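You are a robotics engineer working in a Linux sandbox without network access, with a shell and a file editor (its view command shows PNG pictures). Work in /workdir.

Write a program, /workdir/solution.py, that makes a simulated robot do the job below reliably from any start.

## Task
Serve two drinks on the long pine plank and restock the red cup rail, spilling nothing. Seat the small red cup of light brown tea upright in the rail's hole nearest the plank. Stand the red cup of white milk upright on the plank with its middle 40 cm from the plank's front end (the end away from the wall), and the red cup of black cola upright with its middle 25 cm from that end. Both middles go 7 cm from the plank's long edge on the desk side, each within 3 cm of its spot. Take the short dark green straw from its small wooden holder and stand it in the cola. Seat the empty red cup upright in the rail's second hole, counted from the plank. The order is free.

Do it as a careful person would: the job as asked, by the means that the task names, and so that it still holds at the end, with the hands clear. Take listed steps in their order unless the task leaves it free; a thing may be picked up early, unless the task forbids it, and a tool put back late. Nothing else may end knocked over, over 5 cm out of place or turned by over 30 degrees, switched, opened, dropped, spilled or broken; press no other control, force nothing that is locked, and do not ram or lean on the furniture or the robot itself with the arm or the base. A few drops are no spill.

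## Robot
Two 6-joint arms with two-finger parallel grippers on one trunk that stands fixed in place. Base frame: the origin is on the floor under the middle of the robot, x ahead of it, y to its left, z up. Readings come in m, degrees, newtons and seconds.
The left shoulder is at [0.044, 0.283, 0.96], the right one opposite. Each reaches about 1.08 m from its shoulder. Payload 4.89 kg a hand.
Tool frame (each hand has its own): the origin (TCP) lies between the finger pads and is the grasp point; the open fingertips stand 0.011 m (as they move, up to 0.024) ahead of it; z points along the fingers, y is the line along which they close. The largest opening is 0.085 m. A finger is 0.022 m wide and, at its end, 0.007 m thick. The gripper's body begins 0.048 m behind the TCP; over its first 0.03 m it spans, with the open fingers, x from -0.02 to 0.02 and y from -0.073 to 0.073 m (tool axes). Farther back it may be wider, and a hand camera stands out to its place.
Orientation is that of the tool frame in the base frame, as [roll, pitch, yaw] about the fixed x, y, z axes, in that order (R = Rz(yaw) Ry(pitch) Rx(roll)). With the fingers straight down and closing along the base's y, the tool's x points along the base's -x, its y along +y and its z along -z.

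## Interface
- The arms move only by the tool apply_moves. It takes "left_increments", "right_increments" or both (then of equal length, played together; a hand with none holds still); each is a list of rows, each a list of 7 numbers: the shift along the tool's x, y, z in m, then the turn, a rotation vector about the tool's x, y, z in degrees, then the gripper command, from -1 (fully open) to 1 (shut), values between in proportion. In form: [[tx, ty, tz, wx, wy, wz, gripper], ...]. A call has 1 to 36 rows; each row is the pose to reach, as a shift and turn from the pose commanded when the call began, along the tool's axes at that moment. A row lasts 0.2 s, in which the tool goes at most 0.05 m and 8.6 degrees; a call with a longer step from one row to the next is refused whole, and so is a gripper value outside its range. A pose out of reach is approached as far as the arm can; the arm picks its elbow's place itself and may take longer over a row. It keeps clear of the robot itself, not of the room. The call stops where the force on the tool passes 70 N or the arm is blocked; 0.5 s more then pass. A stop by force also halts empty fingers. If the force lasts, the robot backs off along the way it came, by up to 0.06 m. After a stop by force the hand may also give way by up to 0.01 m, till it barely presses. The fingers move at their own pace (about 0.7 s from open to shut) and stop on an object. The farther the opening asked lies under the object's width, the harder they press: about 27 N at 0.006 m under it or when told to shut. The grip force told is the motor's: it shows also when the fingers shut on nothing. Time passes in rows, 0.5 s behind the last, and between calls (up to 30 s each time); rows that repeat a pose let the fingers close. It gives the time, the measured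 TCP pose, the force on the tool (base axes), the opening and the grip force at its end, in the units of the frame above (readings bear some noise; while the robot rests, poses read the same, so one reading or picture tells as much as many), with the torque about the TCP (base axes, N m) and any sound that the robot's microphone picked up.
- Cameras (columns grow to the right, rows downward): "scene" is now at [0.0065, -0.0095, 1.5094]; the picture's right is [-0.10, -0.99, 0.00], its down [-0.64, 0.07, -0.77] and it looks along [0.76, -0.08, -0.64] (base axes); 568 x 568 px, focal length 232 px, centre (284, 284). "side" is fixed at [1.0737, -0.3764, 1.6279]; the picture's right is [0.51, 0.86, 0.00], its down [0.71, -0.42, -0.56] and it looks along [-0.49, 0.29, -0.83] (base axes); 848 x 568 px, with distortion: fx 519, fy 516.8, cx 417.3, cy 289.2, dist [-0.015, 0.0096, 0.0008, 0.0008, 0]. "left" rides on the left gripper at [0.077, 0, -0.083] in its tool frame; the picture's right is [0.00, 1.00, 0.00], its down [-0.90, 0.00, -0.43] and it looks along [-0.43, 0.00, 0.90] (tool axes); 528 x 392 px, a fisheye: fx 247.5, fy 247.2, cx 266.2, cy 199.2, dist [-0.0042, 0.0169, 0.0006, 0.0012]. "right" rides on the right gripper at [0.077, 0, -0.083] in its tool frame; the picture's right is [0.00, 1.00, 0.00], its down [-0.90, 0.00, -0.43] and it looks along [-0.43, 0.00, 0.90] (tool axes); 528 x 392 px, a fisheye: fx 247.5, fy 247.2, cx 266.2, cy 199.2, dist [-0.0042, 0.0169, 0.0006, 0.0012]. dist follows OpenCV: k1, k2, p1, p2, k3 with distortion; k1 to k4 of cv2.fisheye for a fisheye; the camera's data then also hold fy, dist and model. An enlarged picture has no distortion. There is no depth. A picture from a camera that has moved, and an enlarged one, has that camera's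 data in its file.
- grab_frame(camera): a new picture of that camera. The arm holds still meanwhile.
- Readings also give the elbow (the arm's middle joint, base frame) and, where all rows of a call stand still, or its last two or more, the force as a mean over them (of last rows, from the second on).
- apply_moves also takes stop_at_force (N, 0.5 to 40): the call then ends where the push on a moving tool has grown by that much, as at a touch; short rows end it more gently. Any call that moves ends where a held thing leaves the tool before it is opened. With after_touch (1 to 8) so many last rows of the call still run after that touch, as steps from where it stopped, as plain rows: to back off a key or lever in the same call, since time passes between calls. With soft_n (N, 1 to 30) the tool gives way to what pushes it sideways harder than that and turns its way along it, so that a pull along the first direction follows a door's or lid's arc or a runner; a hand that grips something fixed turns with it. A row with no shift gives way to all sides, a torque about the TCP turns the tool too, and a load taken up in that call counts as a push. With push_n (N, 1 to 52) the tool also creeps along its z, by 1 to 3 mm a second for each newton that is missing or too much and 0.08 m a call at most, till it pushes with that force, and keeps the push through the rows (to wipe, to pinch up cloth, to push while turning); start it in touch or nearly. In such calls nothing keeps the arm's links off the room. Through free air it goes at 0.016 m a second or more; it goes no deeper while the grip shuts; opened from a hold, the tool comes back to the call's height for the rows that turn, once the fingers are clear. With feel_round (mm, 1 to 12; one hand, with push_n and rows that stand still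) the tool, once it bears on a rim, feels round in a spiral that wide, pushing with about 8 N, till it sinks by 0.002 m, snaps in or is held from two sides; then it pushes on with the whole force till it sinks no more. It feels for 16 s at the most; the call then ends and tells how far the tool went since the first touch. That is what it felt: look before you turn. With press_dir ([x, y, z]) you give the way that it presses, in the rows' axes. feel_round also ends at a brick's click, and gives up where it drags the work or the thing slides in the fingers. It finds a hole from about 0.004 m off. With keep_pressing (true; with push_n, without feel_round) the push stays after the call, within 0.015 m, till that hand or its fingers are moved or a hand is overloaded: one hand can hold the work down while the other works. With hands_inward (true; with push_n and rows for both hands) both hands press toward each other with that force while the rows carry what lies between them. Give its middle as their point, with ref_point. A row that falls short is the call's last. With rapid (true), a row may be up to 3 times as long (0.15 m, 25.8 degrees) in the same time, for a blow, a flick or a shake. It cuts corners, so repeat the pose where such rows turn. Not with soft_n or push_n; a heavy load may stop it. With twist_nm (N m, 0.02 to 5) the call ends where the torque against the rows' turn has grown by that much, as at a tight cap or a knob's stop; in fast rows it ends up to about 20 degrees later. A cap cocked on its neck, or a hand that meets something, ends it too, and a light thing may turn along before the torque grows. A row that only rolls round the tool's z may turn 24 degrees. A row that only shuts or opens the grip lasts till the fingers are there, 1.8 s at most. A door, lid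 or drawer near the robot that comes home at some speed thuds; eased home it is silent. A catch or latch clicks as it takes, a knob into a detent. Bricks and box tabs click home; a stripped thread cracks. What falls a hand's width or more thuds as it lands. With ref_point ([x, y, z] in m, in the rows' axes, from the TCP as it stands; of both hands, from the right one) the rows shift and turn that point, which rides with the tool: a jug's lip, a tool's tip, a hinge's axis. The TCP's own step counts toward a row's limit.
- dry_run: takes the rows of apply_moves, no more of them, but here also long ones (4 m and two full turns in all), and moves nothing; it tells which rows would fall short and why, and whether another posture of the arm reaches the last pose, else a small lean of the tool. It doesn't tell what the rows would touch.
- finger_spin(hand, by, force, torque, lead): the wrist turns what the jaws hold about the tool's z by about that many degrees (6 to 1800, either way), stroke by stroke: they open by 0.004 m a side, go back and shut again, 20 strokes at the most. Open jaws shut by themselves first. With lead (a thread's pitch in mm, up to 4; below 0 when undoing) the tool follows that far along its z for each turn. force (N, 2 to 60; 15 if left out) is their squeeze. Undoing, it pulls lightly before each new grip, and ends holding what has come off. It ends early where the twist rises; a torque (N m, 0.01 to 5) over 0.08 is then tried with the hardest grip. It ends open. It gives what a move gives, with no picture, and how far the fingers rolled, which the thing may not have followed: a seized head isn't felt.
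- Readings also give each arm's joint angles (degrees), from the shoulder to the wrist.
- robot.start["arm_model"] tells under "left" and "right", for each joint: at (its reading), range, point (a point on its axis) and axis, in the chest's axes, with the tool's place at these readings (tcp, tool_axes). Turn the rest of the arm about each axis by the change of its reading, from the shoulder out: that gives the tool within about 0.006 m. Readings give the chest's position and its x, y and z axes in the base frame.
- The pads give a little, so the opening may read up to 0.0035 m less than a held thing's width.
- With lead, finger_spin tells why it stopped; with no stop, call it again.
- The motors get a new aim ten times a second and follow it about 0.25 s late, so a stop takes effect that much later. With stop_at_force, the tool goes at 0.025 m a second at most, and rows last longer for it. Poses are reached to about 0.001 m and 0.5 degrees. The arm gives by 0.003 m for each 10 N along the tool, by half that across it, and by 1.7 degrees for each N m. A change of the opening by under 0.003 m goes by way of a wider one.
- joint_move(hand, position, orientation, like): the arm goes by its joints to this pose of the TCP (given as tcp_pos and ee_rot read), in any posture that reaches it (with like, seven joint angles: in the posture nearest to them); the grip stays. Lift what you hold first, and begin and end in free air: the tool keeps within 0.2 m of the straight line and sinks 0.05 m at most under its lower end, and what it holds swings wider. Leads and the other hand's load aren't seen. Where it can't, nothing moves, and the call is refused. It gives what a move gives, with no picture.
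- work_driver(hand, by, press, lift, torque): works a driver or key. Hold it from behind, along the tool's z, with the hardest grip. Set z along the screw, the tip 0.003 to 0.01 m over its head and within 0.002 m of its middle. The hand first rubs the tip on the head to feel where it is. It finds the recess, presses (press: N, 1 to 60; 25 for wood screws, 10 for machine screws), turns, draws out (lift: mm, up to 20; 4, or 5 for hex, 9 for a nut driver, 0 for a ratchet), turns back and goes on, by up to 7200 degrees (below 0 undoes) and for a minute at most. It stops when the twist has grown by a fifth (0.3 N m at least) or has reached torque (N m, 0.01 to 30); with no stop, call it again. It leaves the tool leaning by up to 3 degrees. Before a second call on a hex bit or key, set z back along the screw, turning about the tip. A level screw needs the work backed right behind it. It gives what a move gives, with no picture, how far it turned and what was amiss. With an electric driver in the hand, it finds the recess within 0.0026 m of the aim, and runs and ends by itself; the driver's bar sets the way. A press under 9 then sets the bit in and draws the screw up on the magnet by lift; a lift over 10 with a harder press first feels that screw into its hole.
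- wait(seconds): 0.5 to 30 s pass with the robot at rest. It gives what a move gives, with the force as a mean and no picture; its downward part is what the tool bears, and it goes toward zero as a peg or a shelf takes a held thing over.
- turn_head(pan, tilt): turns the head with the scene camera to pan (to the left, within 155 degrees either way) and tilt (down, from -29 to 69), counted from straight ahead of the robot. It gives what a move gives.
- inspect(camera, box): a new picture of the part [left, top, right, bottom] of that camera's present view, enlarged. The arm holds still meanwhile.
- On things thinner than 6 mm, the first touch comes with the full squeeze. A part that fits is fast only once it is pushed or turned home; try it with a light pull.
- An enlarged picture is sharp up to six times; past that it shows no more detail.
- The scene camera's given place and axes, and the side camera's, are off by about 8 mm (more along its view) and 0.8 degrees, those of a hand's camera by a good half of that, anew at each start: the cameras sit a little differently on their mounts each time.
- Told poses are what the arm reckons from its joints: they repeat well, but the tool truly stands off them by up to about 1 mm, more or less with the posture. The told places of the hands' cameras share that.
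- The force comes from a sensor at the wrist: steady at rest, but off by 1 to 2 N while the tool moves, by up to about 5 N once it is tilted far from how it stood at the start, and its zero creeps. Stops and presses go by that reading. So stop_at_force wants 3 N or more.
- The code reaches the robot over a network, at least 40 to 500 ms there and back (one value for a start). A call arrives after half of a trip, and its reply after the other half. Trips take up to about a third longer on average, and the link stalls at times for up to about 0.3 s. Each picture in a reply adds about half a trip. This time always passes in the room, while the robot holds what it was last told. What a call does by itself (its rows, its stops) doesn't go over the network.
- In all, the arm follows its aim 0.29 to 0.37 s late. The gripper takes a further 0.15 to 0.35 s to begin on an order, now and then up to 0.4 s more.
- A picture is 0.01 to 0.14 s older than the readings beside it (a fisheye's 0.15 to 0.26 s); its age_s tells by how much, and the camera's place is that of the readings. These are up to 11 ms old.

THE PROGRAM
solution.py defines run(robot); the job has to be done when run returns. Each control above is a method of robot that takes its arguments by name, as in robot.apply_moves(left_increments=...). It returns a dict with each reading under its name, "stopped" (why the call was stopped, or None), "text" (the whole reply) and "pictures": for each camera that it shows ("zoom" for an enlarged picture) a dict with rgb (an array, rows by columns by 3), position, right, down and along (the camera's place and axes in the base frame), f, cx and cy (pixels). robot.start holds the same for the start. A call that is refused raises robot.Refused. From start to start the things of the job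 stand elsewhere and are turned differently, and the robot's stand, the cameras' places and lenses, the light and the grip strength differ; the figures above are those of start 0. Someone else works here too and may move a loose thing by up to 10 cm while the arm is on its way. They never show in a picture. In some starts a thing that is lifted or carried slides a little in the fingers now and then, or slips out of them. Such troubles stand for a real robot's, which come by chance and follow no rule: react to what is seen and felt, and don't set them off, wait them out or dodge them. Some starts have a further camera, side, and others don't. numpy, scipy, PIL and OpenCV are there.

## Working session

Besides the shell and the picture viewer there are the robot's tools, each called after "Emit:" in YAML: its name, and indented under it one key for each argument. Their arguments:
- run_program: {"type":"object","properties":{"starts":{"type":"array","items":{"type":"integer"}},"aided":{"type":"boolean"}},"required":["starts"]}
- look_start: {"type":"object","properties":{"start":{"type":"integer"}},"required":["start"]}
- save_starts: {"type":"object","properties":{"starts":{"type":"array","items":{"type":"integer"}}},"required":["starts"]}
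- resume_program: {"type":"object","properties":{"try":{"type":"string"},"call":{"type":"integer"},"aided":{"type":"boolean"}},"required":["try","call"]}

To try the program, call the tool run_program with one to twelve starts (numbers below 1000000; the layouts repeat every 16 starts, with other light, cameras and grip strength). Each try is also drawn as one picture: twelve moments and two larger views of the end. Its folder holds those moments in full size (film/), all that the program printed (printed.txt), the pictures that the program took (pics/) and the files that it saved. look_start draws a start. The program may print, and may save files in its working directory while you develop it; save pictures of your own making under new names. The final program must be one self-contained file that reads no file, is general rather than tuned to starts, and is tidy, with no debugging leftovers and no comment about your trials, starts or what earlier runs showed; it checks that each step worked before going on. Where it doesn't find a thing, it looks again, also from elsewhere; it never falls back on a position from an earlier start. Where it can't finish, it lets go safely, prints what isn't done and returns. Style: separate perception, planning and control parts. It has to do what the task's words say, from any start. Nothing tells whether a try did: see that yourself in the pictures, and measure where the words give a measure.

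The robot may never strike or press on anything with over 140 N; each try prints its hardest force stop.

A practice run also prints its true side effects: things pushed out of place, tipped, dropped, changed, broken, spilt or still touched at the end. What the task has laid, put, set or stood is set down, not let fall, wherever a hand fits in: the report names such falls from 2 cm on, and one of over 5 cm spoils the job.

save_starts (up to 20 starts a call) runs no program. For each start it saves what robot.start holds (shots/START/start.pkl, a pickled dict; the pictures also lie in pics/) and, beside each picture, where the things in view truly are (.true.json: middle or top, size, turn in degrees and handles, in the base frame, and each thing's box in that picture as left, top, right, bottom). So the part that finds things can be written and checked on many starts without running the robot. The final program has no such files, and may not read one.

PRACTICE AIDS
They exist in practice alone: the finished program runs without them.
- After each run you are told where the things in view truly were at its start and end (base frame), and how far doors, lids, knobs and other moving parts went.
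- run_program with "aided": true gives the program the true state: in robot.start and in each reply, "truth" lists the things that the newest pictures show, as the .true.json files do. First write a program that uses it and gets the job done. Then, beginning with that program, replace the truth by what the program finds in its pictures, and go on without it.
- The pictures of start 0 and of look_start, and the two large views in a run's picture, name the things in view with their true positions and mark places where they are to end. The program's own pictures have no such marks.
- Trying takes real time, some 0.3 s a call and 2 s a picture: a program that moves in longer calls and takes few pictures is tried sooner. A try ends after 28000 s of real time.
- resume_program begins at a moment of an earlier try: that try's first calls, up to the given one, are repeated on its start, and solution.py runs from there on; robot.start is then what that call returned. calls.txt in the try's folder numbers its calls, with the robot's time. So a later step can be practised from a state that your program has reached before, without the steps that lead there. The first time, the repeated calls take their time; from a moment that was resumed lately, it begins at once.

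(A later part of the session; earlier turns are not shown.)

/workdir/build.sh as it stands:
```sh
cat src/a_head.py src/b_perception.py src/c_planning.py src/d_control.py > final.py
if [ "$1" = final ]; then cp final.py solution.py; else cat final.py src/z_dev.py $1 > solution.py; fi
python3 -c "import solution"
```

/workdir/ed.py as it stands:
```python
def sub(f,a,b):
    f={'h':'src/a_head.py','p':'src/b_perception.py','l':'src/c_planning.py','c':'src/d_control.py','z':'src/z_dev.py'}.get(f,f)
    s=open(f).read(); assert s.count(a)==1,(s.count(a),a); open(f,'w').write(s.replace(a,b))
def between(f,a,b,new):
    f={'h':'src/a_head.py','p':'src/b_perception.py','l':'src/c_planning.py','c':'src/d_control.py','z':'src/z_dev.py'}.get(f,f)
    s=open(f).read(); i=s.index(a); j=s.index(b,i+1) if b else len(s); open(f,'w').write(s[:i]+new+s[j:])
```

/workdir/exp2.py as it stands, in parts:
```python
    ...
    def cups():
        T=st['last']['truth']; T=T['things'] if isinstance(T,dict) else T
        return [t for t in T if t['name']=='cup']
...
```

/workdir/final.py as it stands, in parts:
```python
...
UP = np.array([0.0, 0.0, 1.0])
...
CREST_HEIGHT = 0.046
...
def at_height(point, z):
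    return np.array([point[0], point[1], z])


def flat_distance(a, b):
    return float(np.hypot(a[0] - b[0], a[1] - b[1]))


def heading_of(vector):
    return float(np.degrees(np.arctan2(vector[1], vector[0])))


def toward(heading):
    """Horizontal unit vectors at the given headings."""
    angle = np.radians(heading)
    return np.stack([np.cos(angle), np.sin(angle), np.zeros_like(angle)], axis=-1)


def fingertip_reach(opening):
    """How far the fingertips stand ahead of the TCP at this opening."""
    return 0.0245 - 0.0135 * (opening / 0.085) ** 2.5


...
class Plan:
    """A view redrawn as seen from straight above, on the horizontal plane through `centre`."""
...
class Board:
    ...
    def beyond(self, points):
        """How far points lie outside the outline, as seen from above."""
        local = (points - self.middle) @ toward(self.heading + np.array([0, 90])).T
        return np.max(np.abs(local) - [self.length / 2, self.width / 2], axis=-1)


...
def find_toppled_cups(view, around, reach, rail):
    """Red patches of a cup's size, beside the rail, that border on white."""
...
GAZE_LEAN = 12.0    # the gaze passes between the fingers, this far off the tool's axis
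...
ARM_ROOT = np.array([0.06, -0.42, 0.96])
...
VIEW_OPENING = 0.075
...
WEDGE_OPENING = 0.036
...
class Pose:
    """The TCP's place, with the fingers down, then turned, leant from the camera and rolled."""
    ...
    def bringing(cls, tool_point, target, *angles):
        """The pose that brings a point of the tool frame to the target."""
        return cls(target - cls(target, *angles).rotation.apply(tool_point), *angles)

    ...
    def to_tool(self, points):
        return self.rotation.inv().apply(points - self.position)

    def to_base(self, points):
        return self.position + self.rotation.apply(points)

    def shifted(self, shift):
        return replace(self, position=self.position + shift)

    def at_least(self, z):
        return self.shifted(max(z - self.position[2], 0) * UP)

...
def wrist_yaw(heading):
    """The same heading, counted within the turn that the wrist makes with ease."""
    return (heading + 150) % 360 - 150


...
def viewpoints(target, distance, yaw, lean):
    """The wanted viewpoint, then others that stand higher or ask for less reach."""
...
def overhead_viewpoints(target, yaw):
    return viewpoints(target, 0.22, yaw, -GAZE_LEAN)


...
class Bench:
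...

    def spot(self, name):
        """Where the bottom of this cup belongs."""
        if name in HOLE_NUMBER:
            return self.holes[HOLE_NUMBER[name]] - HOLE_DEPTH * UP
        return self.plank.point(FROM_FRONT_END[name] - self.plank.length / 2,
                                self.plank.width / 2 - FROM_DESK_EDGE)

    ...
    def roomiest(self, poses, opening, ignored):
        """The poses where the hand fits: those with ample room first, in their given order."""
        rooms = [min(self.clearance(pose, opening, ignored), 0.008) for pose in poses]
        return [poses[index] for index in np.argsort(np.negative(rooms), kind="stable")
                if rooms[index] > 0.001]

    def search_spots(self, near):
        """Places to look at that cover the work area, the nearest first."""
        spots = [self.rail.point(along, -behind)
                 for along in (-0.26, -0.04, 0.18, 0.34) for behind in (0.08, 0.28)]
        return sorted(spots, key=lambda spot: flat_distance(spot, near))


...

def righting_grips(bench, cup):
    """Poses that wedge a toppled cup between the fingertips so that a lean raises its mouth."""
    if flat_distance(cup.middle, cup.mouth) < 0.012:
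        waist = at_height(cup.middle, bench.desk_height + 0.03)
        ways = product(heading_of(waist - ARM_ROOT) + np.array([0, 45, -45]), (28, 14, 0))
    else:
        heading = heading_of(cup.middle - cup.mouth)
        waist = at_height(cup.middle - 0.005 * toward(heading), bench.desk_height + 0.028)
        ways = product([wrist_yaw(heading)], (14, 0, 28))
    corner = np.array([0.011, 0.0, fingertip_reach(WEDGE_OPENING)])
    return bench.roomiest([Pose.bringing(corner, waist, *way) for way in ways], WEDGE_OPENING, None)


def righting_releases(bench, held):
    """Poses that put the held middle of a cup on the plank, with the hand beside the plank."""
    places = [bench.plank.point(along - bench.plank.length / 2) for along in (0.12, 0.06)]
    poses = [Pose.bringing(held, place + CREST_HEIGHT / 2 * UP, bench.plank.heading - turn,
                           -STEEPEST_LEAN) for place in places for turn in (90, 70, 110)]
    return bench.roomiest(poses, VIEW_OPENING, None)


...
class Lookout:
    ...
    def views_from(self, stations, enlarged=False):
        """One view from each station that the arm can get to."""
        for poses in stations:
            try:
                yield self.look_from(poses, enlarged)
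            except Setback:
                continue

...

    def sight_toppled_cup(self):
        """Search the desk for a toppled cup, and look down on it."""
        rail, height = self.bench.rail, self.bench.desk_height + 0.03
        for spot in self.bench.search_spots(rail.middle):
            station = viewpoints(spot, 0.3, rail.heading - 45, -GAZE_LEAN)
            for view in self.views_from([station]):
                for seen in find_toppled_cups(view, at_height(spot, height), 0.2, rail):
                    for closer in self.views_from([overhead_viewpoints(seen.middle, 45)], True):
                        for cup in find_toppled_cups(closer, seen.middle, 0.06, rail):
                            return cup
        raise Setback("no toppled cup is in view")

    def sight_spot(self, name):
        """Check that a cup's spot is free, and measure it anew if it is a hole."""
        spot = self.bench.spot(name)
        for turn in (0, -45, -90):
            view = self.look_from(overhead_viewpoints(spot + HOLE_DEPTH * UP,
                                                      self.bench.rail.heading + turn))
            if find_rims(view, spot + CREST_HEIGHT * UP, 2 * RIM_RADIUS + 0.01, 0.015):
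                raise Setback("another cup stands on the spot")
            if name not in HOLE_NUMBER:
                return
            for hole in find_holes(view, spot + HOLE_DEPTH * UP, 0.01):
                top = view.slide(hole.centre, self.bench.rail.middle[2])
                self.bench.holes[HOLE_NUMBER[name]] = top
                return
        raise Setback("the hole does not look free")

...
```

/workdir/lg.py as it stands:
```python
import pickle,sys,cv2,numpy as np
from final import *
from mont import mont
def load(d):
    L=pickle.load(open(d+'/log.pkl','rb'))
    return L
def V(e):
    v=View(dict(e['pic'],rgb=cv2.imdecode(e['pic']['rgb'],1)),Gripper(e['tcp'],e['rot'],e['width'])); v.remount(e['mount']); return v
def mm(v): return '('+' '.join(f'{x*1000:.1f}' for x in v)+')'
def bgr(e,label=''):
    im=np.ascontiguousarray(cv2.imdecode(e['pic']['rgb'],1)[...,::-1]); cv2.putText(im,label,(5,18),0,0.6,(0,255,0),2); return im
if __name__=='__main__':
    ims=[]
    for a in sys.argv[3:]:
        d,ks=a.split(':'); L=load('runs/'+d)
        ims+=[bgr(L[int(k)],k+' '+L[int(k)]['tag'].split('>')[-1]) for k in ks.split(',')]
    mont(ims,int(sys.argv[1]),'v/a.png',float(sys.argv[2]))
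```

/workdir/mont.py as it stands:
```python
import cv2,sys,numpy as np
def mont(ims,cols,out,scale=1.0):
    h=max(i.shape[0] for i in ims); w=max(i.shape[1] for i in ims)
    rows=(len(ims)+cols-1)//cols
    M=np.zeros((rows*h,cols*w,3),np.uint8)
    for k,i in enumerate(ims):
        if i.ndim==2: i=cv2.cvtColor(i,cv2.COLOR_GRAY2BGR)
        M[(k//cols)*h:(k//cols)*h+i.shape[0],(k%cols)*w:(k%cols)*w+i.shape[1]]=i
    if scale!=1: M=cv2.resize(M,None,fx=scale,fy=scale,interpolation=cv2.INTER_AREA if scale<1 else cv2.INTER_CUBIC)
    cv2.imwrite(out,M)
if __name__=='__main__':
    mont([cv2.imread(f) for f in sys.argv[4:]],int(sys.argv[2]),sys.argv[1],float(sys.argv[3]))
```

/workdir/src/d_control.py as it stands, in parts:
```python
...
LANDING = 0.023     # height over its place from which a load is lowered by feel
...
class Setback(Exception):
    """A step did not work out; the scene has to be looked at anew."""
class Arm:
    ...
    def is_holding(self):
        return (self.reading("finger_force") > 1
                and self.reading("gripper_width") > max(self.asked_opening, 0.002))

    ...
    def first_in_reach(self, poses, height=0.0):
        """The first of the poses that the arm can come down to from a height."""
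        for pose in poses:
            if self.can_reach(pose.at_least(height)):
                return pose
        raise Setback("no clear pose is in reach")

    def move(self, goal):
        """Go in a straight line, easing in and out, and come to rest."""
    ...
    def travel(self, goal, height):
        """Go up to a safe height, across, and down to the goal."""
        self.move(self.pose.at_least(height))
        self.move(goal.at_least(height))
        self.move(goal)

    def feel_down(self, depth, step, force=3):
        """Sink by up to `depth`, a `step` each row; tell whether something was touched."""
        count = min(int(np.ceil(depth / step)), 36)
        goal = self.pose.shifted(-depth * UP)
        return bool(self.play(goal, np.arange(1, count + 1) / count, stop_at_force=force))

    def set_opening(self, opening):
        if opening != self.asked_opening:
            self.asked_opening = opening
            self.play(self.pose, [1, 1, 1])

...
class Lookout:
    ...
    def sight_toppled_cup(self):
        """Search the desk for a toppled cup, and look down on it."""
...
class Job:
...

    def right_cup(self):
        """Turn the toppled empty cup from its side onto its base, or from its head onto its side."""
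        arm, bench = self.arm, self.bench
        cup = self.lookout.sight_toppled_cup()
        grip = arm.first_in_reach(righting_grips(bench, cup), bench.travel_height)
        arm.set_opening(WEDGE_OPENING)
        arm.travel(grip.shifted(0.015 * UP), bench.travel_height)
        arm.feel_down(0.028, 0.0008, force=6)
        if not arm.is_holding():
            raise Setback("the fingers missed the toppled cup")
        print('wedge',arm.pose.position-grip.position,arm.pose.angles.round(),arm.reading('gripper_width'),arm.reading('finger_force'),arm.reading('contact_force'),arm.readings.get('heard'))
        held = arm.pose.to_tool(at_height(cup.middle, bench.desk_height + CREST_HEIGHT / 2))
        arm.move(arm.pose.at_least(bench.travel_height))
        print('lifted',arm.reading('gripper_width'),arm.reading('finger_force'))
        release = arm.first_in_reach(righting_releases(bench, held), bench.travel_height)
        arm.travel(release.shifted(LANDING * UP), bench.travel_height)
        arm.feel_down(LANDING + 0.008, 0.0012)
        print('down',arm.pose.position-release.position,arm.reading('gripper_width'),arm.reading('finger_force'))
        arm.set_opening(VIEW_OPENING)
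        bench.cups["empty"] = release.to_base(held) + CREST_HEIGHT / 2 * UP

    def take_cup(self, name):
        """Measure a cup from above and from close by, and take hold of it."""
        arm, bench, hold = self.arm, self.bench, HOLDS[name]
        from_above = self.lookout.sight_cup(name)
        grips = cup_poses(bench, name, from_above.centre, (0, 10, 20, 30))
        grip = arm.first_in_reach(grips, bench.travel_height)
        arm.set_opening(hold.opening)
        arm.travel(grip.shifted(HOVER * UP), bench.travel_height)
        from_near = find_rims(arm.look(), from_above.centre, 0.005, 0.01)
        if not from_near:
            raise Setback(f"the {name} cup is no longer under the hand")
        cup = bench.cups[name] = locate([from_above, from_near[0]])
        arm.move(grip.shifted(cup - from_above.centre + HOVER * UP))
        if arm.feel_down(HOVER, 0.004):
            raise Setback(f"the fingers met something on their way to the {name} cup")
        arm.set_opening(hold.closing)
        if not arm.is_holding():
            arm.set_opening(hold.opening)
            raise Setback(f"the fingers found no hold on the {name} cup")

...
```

```bash
cd /workdir && cat src/b_perception.py; ls runs | tail -15; for d in runs/031_*; do echo $d; cat $d/printed.txt; done
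```

```text
# --------------------------------------------------------------------------------------------
# Perception: from pictures to places
# --------------------------------------------------------------------------------------------

SPOKES = toward(np.arange(0.0, 360.0, 5.0))


@dataclass
class Gripper:
    """Pose and opening of the gripper at the moment of a picture."""
    position: np.ndarray
    axes: np.ndarray
    opening: float

    def hides(self, eye, points):
        eye = (eye - self.position) @ self.axes
        sight = (points - self.position) @ self.axes - eye
        hidden = np.zeros(points.shape[:-1], bool)
        for face in (0.013, -0.013):
            share = (face - eye[0]) / np.minimum(sight[..., 0], -1e-6)
            across = np.abs(eye[1] + share * sight[..., 1]) - self.opening / 2
            depth = eye[2] + share * sight[..., 2]
            thickness = np.interp(depth - fingertip_reach(self.opening),
                                  [-0.062, -0.06, -0.036, -0.018, 0.002],
                                  [1.0, 0.04, 0.028, 0.013, 0.011], right=-1.0)
            hidden |= (share < 1) & (((across > -0.001) & (across < thickness)) | (depth < -0.04))
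        return hidden


class View:
    """A picture and the geometry that ties its pixels to the base frame."""

    def __init__(self, picture, gripper=None):
        self.rgb = picture["rgb"].astype(np.float32)
        self.focal = np.array([picture["f"], picture.get("fy", picture["f"])])
        self.middle = np.array([picture["cx"], picture["cy"]])
        self.fisheye = picture["dist"] if picture.get("model") == "fisheye" else None
        axes = np.transpose([picture["right"], picture["down"], picture["along"]])
        self.eye = self.told_eye = np.array(picture["position"], float)
        self.axes = self.told_axes = Rotation.from_matrix(axes).as_matrix()
        self.gripper = gripper

    def remount(self, mount):
        """Correct the told camera pose by a shift and a turn in the camera's own axes."""
        self.eye = self.told_eye + self.told_axes @ mount[:3]
        self.axes = self.told_axes @ cv2.Rodrigues(mount[3:])[0]

    def project(self, points):
        local = (points - self.eye) @ self.axes
        if self.fisheye is None:
            return self.middle + self.focal * local[..., :2] / np.maximum(local[..., 2:], 1e-3)
        side = np.maximum(np.linalg.norm(local[..., :2], axis=-1, keepdims=True), 1e-9)
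        angle = np.arctan2(side, local[..., 2:])
        bent = angle * np.polyval([*self.fisheye[::-1], 1.0], angle ** 2)
        return self.middle + self.focal * local[..., :2] * bent / side

    def colours(self, points):
        """Colours seen toward a two-dimensional grid of points."""
        return cv2.remap(self.rgb, self.project(points).astype(np.float32), None, cv2.INTER_LINEAR)

    def shows(self, points):
        """Whether points lie inside the picture and are not behind the gripper."""
        pixels = self.project(points)
        inside = np.all((pixels > 1) & (pixels < np.array(self.rgb.shape[1::-1]) - 2), axis=-1)
        if self.fisheye is not None:
            inside &= np.linalg.norm((pixels - self.middle) / self.focal, axis=-1) < 1.1
        if self.gripper is not None:
            inside &= ~self.gripper.hides(self.eye, points)
        return inside

    def slide(self, points, z):
        """Where the lines of sight through the points reach height z."""
        sight = points - self.eye
        return self.eye + sight * (z - self.eye[2]) / sight[..., 2:]


class Plan:
    """A view redrawn as seen from straight above, on the horizontal plane through `centre`."""

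    def __init__(self, view, centre, reach, step):
        ticks = np.arange(-reach, reach, step)
        x, y = np.meshgrid(centre[0] + ticks, centre[1] + ticks, indexing="ij")
        self.step = step
        self.points = np.stack([x, y, np.full_like(x, centre[2])], axis=-1)
        self.valid = view.shows(self.points)
        self.rgb = cv2.GaussianBlur(view.colours(self.points), (0, 0), 0.7)


def whiteness(rgb):
    """High on the cups' white rims, low on wood, red paint and dark things."""
    return rgb[..., 2] - 0.5 * rgb[..., 0]


def redness(rgb):
    """Over 0.4 on the rail and the cups' walls, near zero on wood and grey."""
    red, green, blue = np.moveaxis(rgb, -1, 0)
    return (red - green - np.abs(green - blue)) / (red + 25)


def is_dark_green(rgb):
    red, green, blue = np.moveaxis(rgb, -1, 0)
    return (green > 1.5 * blue + 3) & (red < 1.17 * green) & (green < 130)


def regions(mask, least_area):
    """Masks of the connected regions of a mask, the largest first."""
    labels, _ = ndimage.label(mask)
    areas = np.bincount(labels.ravel())[1:]
    return [labels == index + 1 for index in np.argsort(-areas) if areas[index] >= least_area]


def red_regions(plan):
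    red = ndimage.binary_opening((redness(plan.rgb) > 0.35) & plan.valid)
    return regions(red, 0.004 / plan.step ** 2)


@dataclass
class Board:
    """A level rectangular top: its middle, the heading of its length, and its size."""
    middle: np.ndarray
    heading: float
    length: float
    width: float

    def point(self, along, leftward=0.0):
        return self.middle + along * toward(self.heading) + leftward * toward(self.heading + 90)

    def beyond(self, points):
        """How far points lie outside the outline, as seen from above."""
        local = (points - self.middle) @ toward(self.heading + np.array([0, 90])).T
        return np.max(np.abs(local) - [self.length / 2, self.width / 2], axis=-1)


def find_rail(view, around, reach):
    """The long red rail, heading to the robot's left; `around` lies at about its height."""
    plan = Plan(view, around, reach, reach / 200)
    for region in red_regions(plan):
        corners = cv2.boxPoints(cv2.minAreaRect(plan.points[region][:, :2].astype(np.float32)))
        short, long = sorted(np.diff(corners[:3], axis=0), key=np.linalg.norm)
        rail = Board(at_height(corners.mean(axis=0), around[2]), heading_of(long) % 180,
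                     float(np.linalg.norm(long)), float(np.linalg.norm(short)))
        if 0.27 < rail.length < 0.55 and 0.06 < rail.width < 0.2:
            return rail
    return None


class Ring:
    """A level circle found in one view; its distance follows from its apparent size."""

    def __init__(self, view, centre, support):
        self.view = view
        self.local = (centre - view.eye) @ view.axes
        self.support = support

    @property
    def centre(self):
        return self.view.eye + self.view.axes @ self.local


def rim_crest(rgb):
    return -40 * ndimage.gaussian_filter1d(whiteness(rgb), 9, axis=1, order=2, mode="nearest")


def paint_edge(rgb):
    return 225 * ndimage.gaussian_filter1d(redness(rgb), 9, axis=1, order=1, mode="nearest")


def trace_ring(view, guess, radius, response):
    """Fit a level circle of known radius to the peaks of `response` along its spokes."""
    design = np.column_stack([SPOKES[:, :2], np.ones(len(SPOKES))])
    offsets = np.arange(-0.007, 0.007, 0.0001)
    centre = guess
    for window in (0.0035, 0.002, 0.0015, 0.0015):
        strength = response(view.colours(centre + SPOKES[:, None] * (radius + offsets)[:, None]))
        peaks = strength == ndimage.maximum_filter1d(strength, 5, axis=1)
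        strength = np.where(peaks & (np.abs(offsets) <= window), strength, 0)
        found = offsets[strength.argmax(axis=1)]
        usable = view.shows(centre + SPOKES * radius) & (strength.max(axis=1) > 1)
        if usable.mean() < 0.35:
            return None
        misfit = found - np.median(found[usable])
        for scale in (0.003, 0.0015, 0.0008, 0.0005, 0.0005):
            weight = usable / (1 + (misfit / scale) ** 2)
            fit = np.linalg.lstsq(design * weight[:, None], found * weight, rcond=None)[0]
            misfit = found - design @ fit
        centre = view.eye + (centre + at_height(fit, 0) - view.eye) * radius / (radius + fit[2])
    return Ring(view, centre, float(np.mean(usable & (np.abs(misfit) < 0.0007))))


def find_rims(view, around, reach, spread):
    """Rims of upright cups within `reach` of a point and within `spread` of its height."""
    plan = Plan(view, around, reach + 0.04, 0.00125)
    patch = cv2.getStructuringElement(cv2.MORPH_ELLIPSE, (7, 7))
    crest = cv2.morphologyEx(whiteness(plan.rgb), cv2.MORPH_TOPHAT, patch)
    crest = crest / (cv2.dilate(crest, patch) + 8) * plan.valid
    drop = view.eye[2] - around[2]
    smallest, largest = CREST_RADIUS / plan.step * drop / np.maximum(
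        [drop + spread, drop - spread], 0.05)
    radii = np.arange(smallest - 0.5, largest + 1)
    ticks = np.arange(-int(largest) - 6, int(largest) + 7)
    distance = np.hypot(*np.meshgrid(ticks, ticks))
    scores = []
    for radius in radii:
        on, off = np.exp(-(distance - radius) ** 2), np.exp(-(distance - radius - 3) ** 2)
        scores.append(cv2.filter2D(crest, -1, on / on.sum() - off / off.sum()))
    best, size = np.max(scores, axis=0), radii[np.argmax(scores, axis=0)] * plan.step
    rims = []
    for spot in zip(*np.nonzero((best > 0.2) & (best == cv2.dilate(best, np.ones((31, 31)))))):
        guess = view.eye + (plan.points[spot] - view.eye) * CREST_RADIUS / size[spot]
        rim = trace_ring(view, guess, CREST_RADIUS, rim_crest)
        if rim and rim.support > 0.6 and flat_distance(rim.centre, around) < reach:
            rims.append(rim)
    return sorted(rims, key=lambda rim: flat_distance(rim.centre, around))


def find_slide(view, rim_in_tool):
    """How far a held cup has slid toward the fingertips from where it was gripped."""
    sideways = np.linspace(-0.0015, 0.0015, 5)
    shifts = np.array(list(product(sideways, sideways, np.arange(-0.026, 0.022, 0.0005))))
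    places = view.gripper.position + (rim_in_tool + shifts) @ view.gripper.axes.T

    def brightness(radius):
        colours = view.colours(places[:, None] + SPOKES * radius)
        return np.log(np.maximum(whiteness(colours), 0) + 15)

    inner, crest, outer = (brightness(CREST_RADIUS + offset) for offset in (-0.0022, 0, 0.0022))
    ridge = np.clip(crest - inner, -0.3, 0.3) + np.clip(crest - outer, -0.6, 0.6)
    scores = np.mean(ridge * view.shows(places[:, None] + SPOKES * CREST_RADIUS), axis=1)
    best = np.argmax(scores - 10000 * np.sum(shifts[:, :2] ** 2, axis=1))
    return shifts[best, 2] if scores[best] > 0.2 else None


def find_holes(view, around, reach):
    """Free holes of the rail; `around` lies at about the height of the rail's top."""
    plan = Plan(view, around, max(reach, 0.06) + 0.04, 0.00125)
    holes = []
    for paint in red_regions(plan):
        gaps = ndimage.binary_fill_holes(ndimage.binary_closing(paint, iterations=2)) & ~paint
        for gap in regions(ndimage.binary_opening(gaps, iterations=3), 300):
            radius = plan.step * np.sqrt(gap.sum() / np.pi)
            red, _, blue = np.mean(plan.rgb[gap], axis=0)
            if 0.7 < radius / HOLE_RADIUS < 1.4 and blue < 0.7 * red:
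                guess = view.eye + (plan.points[gap].mean(axis=0) - view.eye) * HOLE_RADIUS / radius
                hole = trace_ring(view, guess, HOLE_RADIUS, paint_edge)
                if hole and hole.support > 0.6 and flat_distance(hole.centre, around) < reach:
                    holes.append(hole)
    return holes


def contents_of(rim):
    """What a cup holds, from a view nearly straight into it."""
    white = np.median(rim.view.colours((rim.centre + SPOKES * CREST_RADIUS)[None])[0], axis=0)
    surface = rim.centre - 0.024 * UP + SPOKES * np.linspace(0.005, 0.014, 8)[:, None, None]
    _, green, blue = (rim.view.colours(surface).reshape(-1, 3) / white).T
    if np.percentile(green, 25) < 0.09:
        return "cola"
    if np.percentile(green, 25) > 0.5:
        return "milk"
    return "tea" if np.median(blue / np.maximum(green, 0.01)) < 0.84 else "empty"


@dataclass
class ToppledCup:
    """A cup on its side or on its head: the middles of its red wall and of its white lip."""
    middle: np.ndarray
    mouth: np.ndarray


def find_toppled_cups(view, around, reach, rail):
    """Red patches of a cup's size, beside the rail, that border on white."""
    plan = Plan(view, around, reach, 0.001)
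    red = (redness(plan.rgb) > 0.25) & plan.valid
    for z in (rail.middle[2], rail.middle[2] - RAIL_HEIGHT):
        red &= rail.beyond(view.slide(plan.points, z)) > 0.002
    white = whiteness(plan.rgb)
    for wall in regions(ndimage.binary_opening(red, iterations=3), 800):
        wall = ndimage.binary_closing(wall, iterations=6)
        gap = ndimage.distance_transform_edt(~wall)
        border = (gap > 0) & (gap < 6)
        lip = border & (white >= np.percentile(white[border], 90))
        if wall.sum() < 2800:
            yield ToppledCup(plan.points[wall].mean(axis=0), plan.points[lip].mean(axis=0))


def cross_sights(eyes, points, trust=0.0):
    """The place nearest to the lines of sight; `trust` weighs the points' own distances."""
    sights = unit(np.subtract(points, eyes))
    weights = np.eye(3) - (1 - trust) * sights[:, :, None] * sights[:, None, :]
    aims = np.einsum("nij,nj->i", weights, points)
    return np.linalg.lstsq(weights.sum(axis=0), aims, rcond=None)[0]


def locate(rings):
    """The common centre of one circle seen in one or more views."""
    return cross_sights([ring.view.eye for ring in rings], [ring.centre for ring in rings], 0.002)


def show_one_circle(rings):
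    """Whether the lines of sight meet, at about the distances that the rings' sizes tell."""
    misses = locate(rings) - [ring.centre for ring in rings]
    sights = unit(np.array([ring.centre - ring.view.eye for ring in rings]))
    return (np.linalg.norm(misses, axis=1).max() < 0.045
            and np.linalg.norm(np.cross(misses, sights), axis=1).max() < 0.014)


def group_rings(rings):
    """Sort rings into groups that show the same circle from different views."""
    groups = []
    for ring in sorted(rings, key=lambda ring: -ring.support):
        group = next((group for group in groups if show_one_circle([*group, ring])), None)
        if group is None:
            groups.append([ring])
        elif all(other.view is not ring.view for other in group):
            group.append(ring)
    return groups


def calibrate_mount(views, groups):
    """The hand camera's mounting error that makes all views agree, and the misfit in pixels."""
    def misfits(unknowns):
        for view in views:
            view.remount(unknowns[:6])
        seen = [250 * (unit((centre - ring.view.eye) @ ring.view.axes) - unit(ring.local))
                for centre, group in zip(unknowns[6:].reshape(-1, 3), groups) for ring in group]
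        return np.concatenate([80 * unknowns[:3], 40 * unknowns[3:6], *seen])

    first = np.concatenate([np.zeros(6), *map(locate, groups)])
    rough = least_squares(misfits, first, loss="soft_l1", f_scale=1.0, x_scale=0.001)
    fine = least_squares(misfits, rough.x, loss="cauchy", f_scale=0.7, x_scale=0.001)
    errors = np.linalg.norm(misfits(fine.x)[6:].reshape(-1, 3), axis=1)
    return fine.x[:6], float(np.median(errors))


def wood_edge(view, starts, way, wood):
    """Where scans from the start points first come onto wood as bright as `wood`."""
    points = starts[:, None] + np.arange(0, 0.09, 0.0005)[:, None] * way
    bright = ndimage.minimum_filter1d(view.colours(points)[..., 1], 21, axis=1, origin=-10)
    first = (bright > 0.65 * wood).argmax(axis=1)
    rows = np.arange(len(starts))
    clear = view.shows(points[rows, first]) & view.shows(points[rows, first - 6])
    return points[rows, first][clear & (first > 6)]


def find_plank(views, guess):
    """Fit the plank's front end, long edges and height; it heads away from its front end."""
    ahead, left = toward(guess.heading), toward(guess.heading + 90)
    front = guess.point(-guess.length / 2)
    outside = guess.width / 2 + 0.045
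    scans = [(front - 0.05 * ahead + np.linspace(-0.04, 0.04, 12)[:, None] * left, ahead),
             (front - outside * left + np.linspace(0.03, 0.4, 38)[:, None] * ahead, left),
             (front + outside * left + np.linspace(0.02, 0.11, 14)[:, None] * ahead, -left)]
    edges = []
    for view in views:
        patch = Plan(view, front + 0.05 * ahead, 0.025, 0.005)
        for edge, (starts, way) in enumerate(scans):
            if patch.valid.all() and (view.eye - starts[0]) @ way > 0.06:
                wood = np.median(patch.rgb[..., 1])
                edges.append((view, edge, wood_edge(view, starts, way, wood)))
    which = np.array([edge for _, edge, points in edges for _ in points], int)
    if len(set(which)) < 3:
        return None

    def misfits(unknowns):
        *offsets, turn, z = unknowns
        normals = toward(guess.heading + np.degrees(turn) + np.array([0, 90, 90]))
        return np.concatenate([(view.slide(points, z) - front) @ normals[edge] - offsets[edge]
                               for view, edge, points in edges])

    fit = [0, -guess.width / 2, guess.width / 2, 0, front[2]]
    for loss in ("soft_l1", "cauchy"):
        fit = least_squares(misfits, fit, loss=loss, f_scale=0.001, x_scale=0.001).x
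    end, right_edge, left_edge, turn, z = fit
    agreeing = np.bincount(which[np.abs(misfits(fit)) < 0.002], minlength=3)
    if agreeing.min() < 8 or not 0.1 < left_edge - right_edge < 0.2:
        return None
    plank = Board(at_height(front, z), guess.heading + np.degrees(turn), guess.length,
                  left_edge - right_edge)
    return replace(plank, middle=plank.point(end + plank.length / 2, (left_edge + right_edge) / 2))


@dataclass
class Bar:
    """A dark green streak in one view: two points on the lines of sight through its ends."""
    view: View
    ends: np.ndarray


def find_bar(view, around, reach):
    """The largest dark green streak of the straw's width near a point."""
    plan = Plan(view, around, reach, 0.0005)
    green = is_dark_green(cv2.GaussianBlur(plan.rgb, (0, 0), 1.0)) & plan.valid
    green = ndimage.binary_opening(ndimage.binary_closing(green, iterations=2), iterations=2)
    for region in regions(green, 120):
        points = plan.points[region]
        middle = points.mean(axis=0)
        way = np.linalg.eigh(np.cov(points.T))[1][:, -1]
        along = (points - middle) @ way
        length = np.ptp(along)
        width = len(points) * plan.step ** 2 / length
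        if 0.45 < width / STRAW_WIDTH < 1.6 and 1.8 * width < length < 1.7 * STRAW_LENGTH:
            spans = np.array([along.min() + width / 2, along.max() - width / 2])
            return Bar(view, middle + spans[:, None] * way)
    return None


@dataclass
class Straw:
    tip: np.ndarray
    foot: np.ndarray

    @property
    def way(self):
        return unit(self.tip - self.foot)


def locate_straw(bars):
    """The straw, along the line where the bars' planes of sight meet; parts of it may be hidden."""
    eyes = np.array([bar.view.eye for bar in bars])
    sights = unit(np.array([bar.ends for bar in bars]) - eyes[:, None])
    normals = unit(np.cross(sights[:, 0], sights[:, 1]))
    _, spreads, axes = np.linalg.svd(normals)
    way = axes[-1] * np.copysign(1, axes[-1, 2])
    origin = np.linalg.lstsq([*normals, way], [*np.sum(normals * eyes, axis=1), 0], rcond=None)[0]
    across = np.cross(sights, normals[:, None])
    ends = np.sort(np.sum((eyes[:, None] - origin) * across, axis=2) / (across @ way), axis=1)
    mismatch = np.diff(np.sort(ends, axis=0), axis=0).min()
    if spreads[1] < 0.08 or mismatch > 0.004 or not 0.3 < np.ptp(ends) / STRAW_LENGTH < 1.2:
        return None
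    return Straw(origin + ends.max() * way, origin + (ends.max() - STRAW_LENGTH) * way)


def straw_shows_in(view, cup):
    """Whether the straw is seen crossing the cup's mouth."""
    bar = find_bar(view, cup, 0.06)
    if bar is None:
        return False
    nearest_end = min(flat_distance(end, cup) for end in bar.ends)
    nearest = min(flat_distance(point, cup) for point in np.linspace(*bar.ends, 30))
    return nearest_end < RIM_RADIUS and nearest < 0.8 * RIM_RADIUS


def find_held_foot(view, straw):
    """Place of the foot of a held straw that may have slid along its length."""
    sideways = np.linspace(-0.005, 0.005, 21)[:, None] * view.gripper.axes[:, 1]
    line = straw.foot - np.arange(-0.025, 0.035, 0.0005)[:, None] * straw.way
    green = is_dark_green(cv2.GaussianBlur(view.colours(line[:, None] + sideways), (0, 0), 1.0))
    for region in regions(ndimage.binary_opening(green, iterations=2), 100):
        last = np.flatnonzero(region.any(axis=1))[-1]
        return line[last] + 0.002 * straw.way + sideways[region[last - 6]].mean(axis=0)
    return None


027_start108
027_start111
028_start1
028_start108
028_start111
029_start1
029_start108
029_start111
030_start1
030_start108
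030_start111
031_start1
031_start108
031_start111
031_start3
runs/031_start1
DROPPED [([0.684, 0.147, 0.774], 180)]
seen [0.684 0.146 0.779] 0.02 -157 [([0.684, 0.147, 0.774], 180)]
wedge [ 0.          0.         -0.00974004] [23. 14.  0.] 0.0371 6.0 [-0.4, -0.3, 1.5] None
#118 168s _run>right_cup>move (684.2 146.3 898.0) w35.8 f0.0 F[1.3, 0.2, 0.0] J[33, 47, 0, 63, 124, 92, 10] STOP stopped in row 9 (right hand): the he
lifted 0.0358 0.0
down [ 0.          0.         -0.00507374] 0.0358 0.1
AFTER 0 0 [([0.685, 0.148, 0.774], 180)]
seen [0.684 0.147 0.779] 0.021 -159 [([0.685, 0.148, 0.774], 180)]
wedge [ 0.          0.         -0.00674004] [21. 14.  0.] 0.0371 2.1 [-0.1, 0.2, 1.0] None
lifted 0.0371 2.7
down [ 0.          0.         -0.00174616] 0.0371 2.3
AFTER 0 1 [([0.619, -0.181, 0.828], 80)]
Setback: no toppled cup is in view.
drop 1 the empty cup is not standing anywhere in view
runs/031_start108
DROPPED [([0.751, 0.081, 0.77], 79)]
seen [0.749 0.081 0.779] 0.023 -10 [([0.751, 0.081, 0.77], 79)]
wedge [ 0.          0.         -0.00528897] [170.   0.   0.] 0.0369 3.4 [-0.2, 0.1, 0.9] None
lifted 0.0369 3.2
Setback: no clear pose is in reach.
drop 1 the empty cup is not standing anywhere in view
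runs/031_start111
DROPPED [([0.621, 0.149, 0.774], 0)]
DROPPED [([0.56, 0.138, 0.77], 79)]
seen [0.563 0.139 0.781] 0.022 -171 [([0.56, 0.138, 0.77], 79)]
wedge [ 0.          0.         -0.01056342] [ 9. 14.  0.] 0.0376 4.8 [-0.4, -0.2, 0.7] None
lifted 0.0376 4.6
down [ 0.          0.         -0.00279925] 0.0367 2.5
AFTER 1 0 [([0.521, -0.175, 0.832], 0)]
drop 2 the empty cup is no longer under the hand
DROPPED [([0.737, 0.12, 0.77], 79)]
seen [0.737 0.12  0.781] 0.024 31 [([0.737, 0.12, 0.77], 79)]
Setback: no clear pose is in reach.
runs/031_start3
DROPPED [([0.614, 0.184, 0.77], 79)]
seen [0.616 0.181 0.78 ] 0.023 121 [([0.614, 0.184, 0.77], 79)]
wedge [ 0.          0.         -0.00428338] [-59.  14.   0.] 0.0372 3.3 [0.2, 0.1, -1.1] None
lifted 0.0372 3.0
down [ 0.          0.         -0.00678784] 0.036 0.1
AFTER 0 0 [([0.521, -0.177, 0.832], 0)]
DROPPED [([0.753, 0.176, 0.77], 80)]
seen [0.754 0.175 0.78 ] 0.028 38 [([0.753, 0.176, 0.77], 80)]
Setback: no clear pose is in reach.
drop 2 the empty cup is not standing anywhere in view
```

```bash
cd /workdir && cat ed.py && cat > /tmp/e.py <<'EOF'
import sys; sys.path.insert(0,'/workdir')
from ed import *
between('c','    def right_cup(self):','    def take_cup(self, name):','''    def right_cup(self):
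        """Turn the toppled empty cup from its side to its base, or from its head to its side."""
        arm, bench = self.arm, self.bench
        cup = self.lookout.sight_toppled_cup()
        grip = arm.first_in_reach(righting_grips(bench, cup), bench.travel_height)
        arm.set_opening(WEDGE_OPENING)
        arm.travel(grip.shifted(0.015 * UP), bench.travel_height)
        arm.feel_down(0.028, 0.0008, force=6)
        held = arm.pose.to_tool(bench.ground_under(cup.middle) + CREST_HEIGHT / 2 * UP)
        arm.move(arm.pose.at_least(bench.travel_height))
        if not arm.is_holding():
            raise Setback("the toppled cup did not come up with the fingers")
        arm.move(replace(arm.pose, yaw=bench.plank.heading - 90))
        release = arm.first_in_reach(righting_releases(bench, held), bench.travel_height)
        arm.travel(release.shifted(LANDING * UP), bench.travel_height)
        arm.feel_down(LANDING + 0.008, 0.0012)
        arm.set_opening(VIEW_OPENING)
        bench.cups["empty"] = release.to_base(held) + CREST_HEIGHT / 2 * UP

''')
EOF
python3 /tmp/e.py; grep -n "def take_cup" -B26 src/d_control.py | head -50; grep -n "right_cup" runs/031_start3/trace.txt | head -40
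```

```text
def sub(f,a,b):
    f={'h':'src/a_head.py','p':'src/b_perception.py','l':'src/c_planning.py','c':'src/d_control.py','z':'src/z_dev.py'}.get(f,f)
    s=open(f).read(); assert s.count(a)==1,(s.count(a),a); open(f,'w').write(s.replace(a,b))
def between(f,a,b,new):
    f={'h':'src/a_head.py','p':'src/b_perception.py','l':'src/c_planning.py','c':'src/d_control.py','z':'src/z_dev.py'}.get(f,f)
    s=open(f).read(); i=s.index(a); j=s.index(b,i+1) if b else len(s); open(f,'w').write(s[:i]+new+s[j:])
361-        try:
362-            self.put_cup(name, self.bench.spot(name) + CREST_HEIGHT * UP)
363-        except Setback:
364-            if self.arm.is_holding():
365-                self.put_cup(name, self.bench.cups[name])
366-            raise
367-
368-    def right_cup(self):
369-        """Turn the toppled empty cup from its side to its base, or from its head to its side."""
370-        arm, bench = self.arm, self.bench
371-        cup = self.lookout.sight_toppled_cup()
372-        grip = arm.first_in_reach(righting_grips(bench, cup), bench.travel_height)
373-        arm.set_opening(WEDGE_OPENING)
374-        arm.travel(grip.shifted(0.015 * UP), bench.travel_height)
375-        arm.feel_down(0.028, 0.0008, force=6)
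376-        held = arm.pose.to_tool(bench.ground_under(cup.middle) + CREST_HEIGHT / 2 * UP)
377-        arm.move(arm.pose.at_least(bench.travel_height))
378-        if not arm.is_holding():
379-            raise Setback("the toppled cup did not come up with the fingers")
380-        arm.move(replace(arm.pose, yaw=bench.plank.heading - 90))
381-        release = arm.first_in_reach(righting_releases(bench, held), bench.travel_height)
382-        arm.travel(release.shifted(LANDING * UP), bench.travel_height)
383-        arm.feel_down(LANDING + 0.008, 0.0012)
384-        arm.set_opening(VIEW_OPENING)
385-        bench.cups["empty"] = release.to_base(held) + CREST_HEIGHT / 2 * UP
386-
387:    def take_cup(self, name):
85:#94 154s right_cup>spy>sight_toppled_cup>move (668.5 135.8 926.9) w75.2 f0.0 F[0.1, 0.5, -0.5] J[33, 62, 0, 24, 74, 92, -11]  
86:#95 157s right_cup>spy>sight_toppled_cup>move (591.3 85.1 990.9) w75.2 f0.0 F[0.0, 0.6, -0.7] J[33, 41, 0, 52, 82, 92, -10]  
87:  pic20 _run>right_cup>spy>sight_toppled_cup
89:#99 160s right_cup>spy>sight_toppled_cup>move (645.3 213.4 926.6) w75.2 f0.1 F[-0.4, 0.4, -0.1] J[38, 69, 0, 11, 73, 91, -7]  
90:#100 162s right_cup>spy>sight_toppled_cup>move (645.7 212.9 907.3) w75.2 f0.0 F[-0.1, 0.3, 0.0] J[38, 67, 0, 16, 77, 91, -7]  
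91:  pic21 _run>right_cup>spy>sight_toppled_cup
93:#104 165s _run>right_cup>set_opening (645.7 212.8 907.3) w36.0 f0.1 F[-0.1, -0.1, -0.1] J[38, 67, 0, 18, 78, 90, -7]  
94:#105 167s _run>right_cup>move (645.6 212.8 927.0) w36.0 f0.0 F[0.0, 0.1, -0.6] J[38, 68, 0, 12, 74, 90, -7]  
95:#106 172s _run>right_cup>move (616.4 181.4 926.7) w36.0 f0.0 F[0.4, 0.3, -0.5] J[41, 52, 0, 44, 94, 103, 101]  
96:#107 175s _run>right_cup>move (616.2 181.4 817.9) w36.0 f0.0 F[-0.1, -0.1, -0.1] J[41, 57, 0, 52, 106, 103, 101]  
97:#108 182s _run>right_cup>feel_down (616.4 181.5 798.7) w37.2 f3.3 F[0.2, 0.1, -1.1] J[41, 58, 0, 53, 108, 103, 101] STOP stopped in row 29 (right hand): the force on the tool changed by as mu 
99:#109 185s _run>right_cup>move (615.9 181.5 927.1) w37.2 f3.0 F[0.1, -0.4, -0.6] J[41, 52, 0, 44, 94, 103, 101]  
101:#111 190s _run>right_cup>move (521.0 -206.2 927.2) w37.2 f2.8 F[-0.7, 2.5, -0.5] J[-17, 12, 0, 125, 105, 30, 53]  
102:#112 192s _run>right_cup>move (521.2 -206.2 858.0) w37.2 f3.4 F[-0.7, 2.0, -0.2] J[-17, 22, 0, 127, 117, 30, 53]  
103:#113 199s _run>right_cup>feel_down (521.0 -206.0 827.8) w36.0 f0.1 F[-0.3, 2.1, -0.3] J[-17, 26, 0, 128, 122, 30, 53] STOP stopped in row 26 (right hand): the force on the tool changed by as mu 
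105:#114 201s _run>right_cup>set_opening (521.0 -206.0 827.8) w75.2 f0.0 F[-0.5, 2.0, -0.7] J[-17, 26, 0, 128, 122, 30, 53]  
131:#145 255s right_cup>spy>sight_toppled_cup>move (677.6 143.0 926.9) w75.6 f0.1 F[0.1, 0.1, -0.8] J[33, 66, 0, 16, 70, 92, -10]  
132:#146 258s right_cup>spy>sight_toppled_cup>move (591.7 85.4 990.8) w75.6 f0.1 F[0.3, 0.0, -0.4] J[33, 41, 0, 52, 82, 92, -10]  
133:  pic26 _run>right_cup>spy>sight_toppled_cup
137:#152 262s right_cup>spy>sight_toppled_cup>move (738.1 171.0 926.3) w75.6 f0.1 F[0.0, 0.1, -0.3] J[32, 57, 0, 37, 105, 88, -8]  
138:#153 264s right_cup>spy>sight_toppled_cup>move (738.1 171.2 915.7) w75.6 f0.1 F[0.5, 0.3, -0.5] J[32, 58, 0, 39, 106, 88, -8]  
139:  pic27 _run>right_cup>spy>sight_toppled_cup
141:  dry _run>right_cup>first_in_reach>can_reach right hand would fall short: row 3, 4, 5 (row 3: joint 3 at its end (1 is at the shoulder); short by
142:  dry _run>right_cup>first_in_reach>can_reach right hand would fall short: row 3, 4, 5 (row 3: joint 3 at its end (1 is at the shoulder); short by
143:  dry _run>right_cup>first_in_reach>can_reach right hand would fall short: row 3, 4, 5 (row 3: joint 3 at its end (1 is at the shoulder); short by
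```

```bash
cd /workdir && cat > /tmp/e.py <<'EOF'
import sys; sys.path.insert(0,'/workdir')
from ed import *
sub('l','''    def spot(self, name):
''','''    def ground_under(self, point):
        on_plank = self.plank.beyond(point) < 0
        return at_height(point, self.plank.middle[2] if on_plank else self.desk_height)

    def spot(self, name):
''')
between('l','def righting_grips(bench, cup):','def righting_releases','''def righting_grips(bench, cup):
    """Poses that wedge a toppled cup between the fingertips so that a lean raises its mouth."""
    waist = bench.ground_under(cup.middle) + 0.028 * UP
    if flat_distance(cup.middle, cup.mouth) < 0.012:
        yaws = heading_of(waist - ARM_ROOT) + np.array([0, 45, -45])
    else:
        heading = heading_of(cup.middle - cup.mouth)
        waist, yaws = waist - 0.005 * toward(heading), heading + np.array([0, 12, -12])
    corner = np.array([0.011, 0.0, fingertip_reach(WEDGE_OPENING)])
    poses = [Pose.bringing(corner, waist, yaw, lean)
             for yaw, lean in product(wrist_yaw(yaws), (14, 0, 28, -14))]
    return bench.roomiest(poses, WEDGE_OPENING, None)


''')
between('c','    def sight_toppled_cup(self):','    def sight_spot','''    def sight_toppled_cup(self):
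        """Search the desk and the plank for a toppled cup, and look down on it."""
        bench, rail = self.bench, self.bench.rail
        for spot in bench.search_spots(rail.middle):
            for view in self.views_from([viewpoints(spot, 0.3, rail.heading - 45, -GAZE_LEAN)]):
                for seen in find_toppled_cups(view, bench.ground_under(spot), 0.2, rail):
                    ground = bench.ground_under(seen.middle)
                    for closer in self.views_from([overhead_viewpoints(seen.middle, 45)], True):
                        for cup in find_toppled_cups(closer, ground, 0.06, rail):
                            return cup
        raise Setback("no toppled cup is in view")

''')
sub('p','''def find_toppled_cups(view, around, reach, rail):
    """Red patches of a cup's size, beside the rail, that border on white."""
    plan = Plan(view, around, reach, 0.001)''','''def find_toppled_cups(view, ground, reach, rail):
    """Red patches of a cup's size, beside the rail, that border on white."""
    plan = Plan(view, ground + 0.03 * UP, reach, 0.001)''')
EOF
python3 /tmp/e.py; grep -n "pic" runs/031_start1/trace.txt | tail -32; python3 lg.py 4 0.6 031_start1:21,22,25,26,28,29,30,31
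```

```text
32:  pic9 _run>survey>measure_bench>identify
36:  pic10 _run>survey>measure_bench>identify
40:  pic11 _run>serve>serve_cup>sight_spot
43:  pic12 serve_cup>take_cup>sight_cup>identify
48:  pic13 _run>serve>serve_cup>take_cup
55:  pic14 serve>serve_cup>put_cup>held_rim
60:  pic15 serve>serve_cup>put_cup>held_rim
66:  pic16 serve>check>sight_cup>identify
71:  pic17 _run>take_cup>sight_cup>identify
76:  pic18 _run>take_cup
91:  pic19 _run
95:  pic20 _run>right_cup>spy>sight_toppled_cup
100:  pic21 _run>right_cup>spy>sight_toppled_cup
119:  pic22 _run
122:  pic23 _run>right_cup>spy>sight_toppled_cup
128:  pic24 _run>right_cup>spy>sight_toppled_cup
146:  pic25 _run
150:  pic26 _run>right_cup>spy>sight_toppled_cup
155:  pic27 _run>right_cup>spy>sight_toppled_cup
157:  pic28 _run>right_cup>spy>sight_toppled_cup
160:  pic29 _run>right_cup>spy>sight_toppled_cup
166:  pic30 _run>right_cup>spy>sight_toppled_cup
172:  pic31 _run>right_cup>spy>sight_toppled_cup
178:  pic32 _run>right_cup>spy>sight_toppled_cup
182:  pic33 _run>right_cup>spy>sight_toppled_cup
195:  pic34 _run>take_cup>sight_cup
200:  pic35 _run>take_cup>sight_cup
202:  pic36 _run>take_cup>sight_cup
207:  pic37 _run>take_cup>sight_cup
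213:  pic38 _run>take_cup>sight_cup
219:  pic39 _run>take_cup>sight_cup
223:  pic40 _run>take_cup>sight_cup
```

View /workdir/v/a.png

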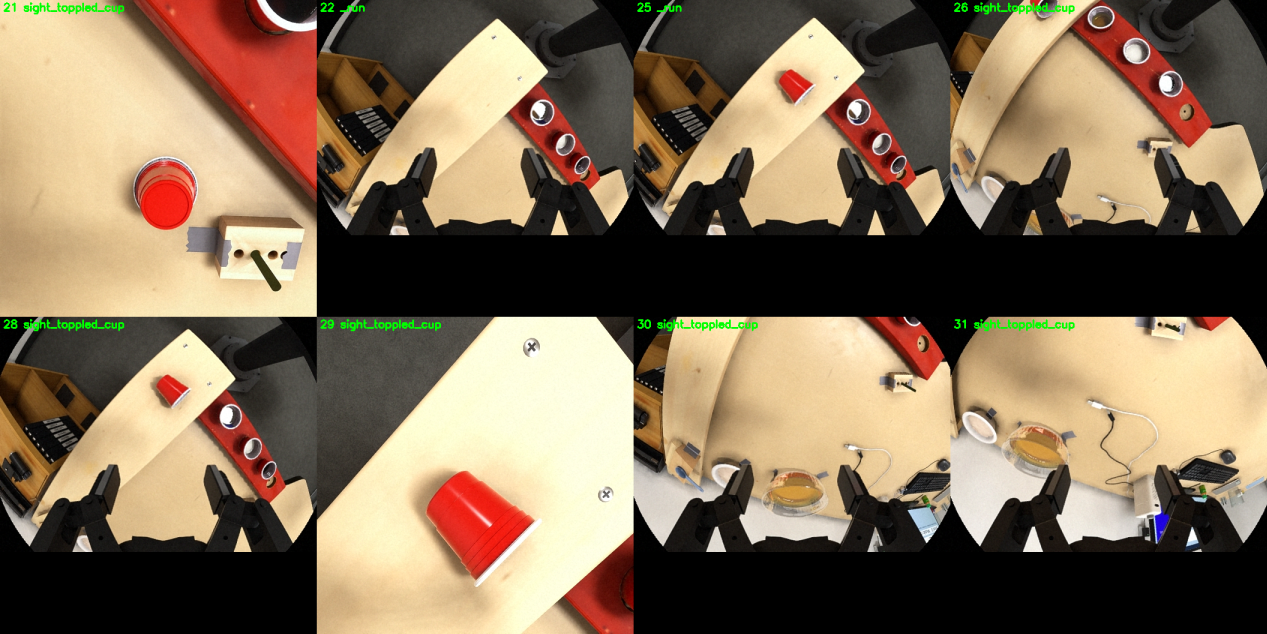

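```bash
cd /workdir && cat > /tmp/e.py <<'EOF'
import sys; sys.path.insert(0,'/workdir')
from ed import *
between('l','def righting_grips(bench, cup):','def righting_releases','''def righting_grips(bench, cup):
    """Poses that wedge a toppled cup between the fingertips so that a lean raises its mouth."""
    heading = heading_of(cup.middle - cup.mouth)
    waist = bench.ground_under(cup.middle) + 0.028 * UP - 0.005 * toward(heading)
    corner = np.array([0.011, 0.0, fingertip_reach(WEDGE_OPENING)])
    poses = [Pose.bringing(corner, waist, wrist_yaw(heading + turn), lean)
             for turn, lean in product((0, 12, -12), (14, 0, 28, -14))]
    return bench.roomiest(poses, WEDGE_OPENING, None)


''')
EOF
python3 /tmp/e.py; sh build.sh exp8.py; cat exp7.py
```

```text
def _run(robot):
    job=Job(robot); arm=job.arm
    job.idle_arm.move(REST['left']); job.lookout.survey(); bench=job.bench
    job.straw_last_seen = bench.rail.point(bench.rail.length / 2, -0.1); job.find_holder()
    rng=np.random.default_rng(int(abs(arm.mount[0])*1e8))
    for n in ('tea','milk','cola','empty'): job.attempt(job.serve,n) or job.attempt(job.serve,n)
    for k in range(5):
        try:
            s=job.lookout.sight_straw(job.straw_last_seen if k==0 else bench.cups['cola'])
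            c=bench.cups.pop('cola')
            try: held=job.take_straw(s)
            finally: bench.cups['cola']=c
            p=arm.pose.at_least(0.97); arm.move(p)
            u=rng.uniform(0.15,0.65); q=bench.holder*(1-u)+u*bench.cups['cola']
            arm.move(Pose(at_height(q,0.97),rng.uniform(-30,90),rng.choice([8,32]))); arm.set_opening(0.03); arm.play(arm.pose,[1]*10)
            job.straw_last_seen=at_height(q,bench.rail.middle[2])
        except Setback as e:
            print('drop',k,e); job.let_go(); break
        for n in range(3):
            if job.attempt(job.serve,'straw'): print('RECOVERED',k,'try',n); break
        else: print('FAILED',k); break
```

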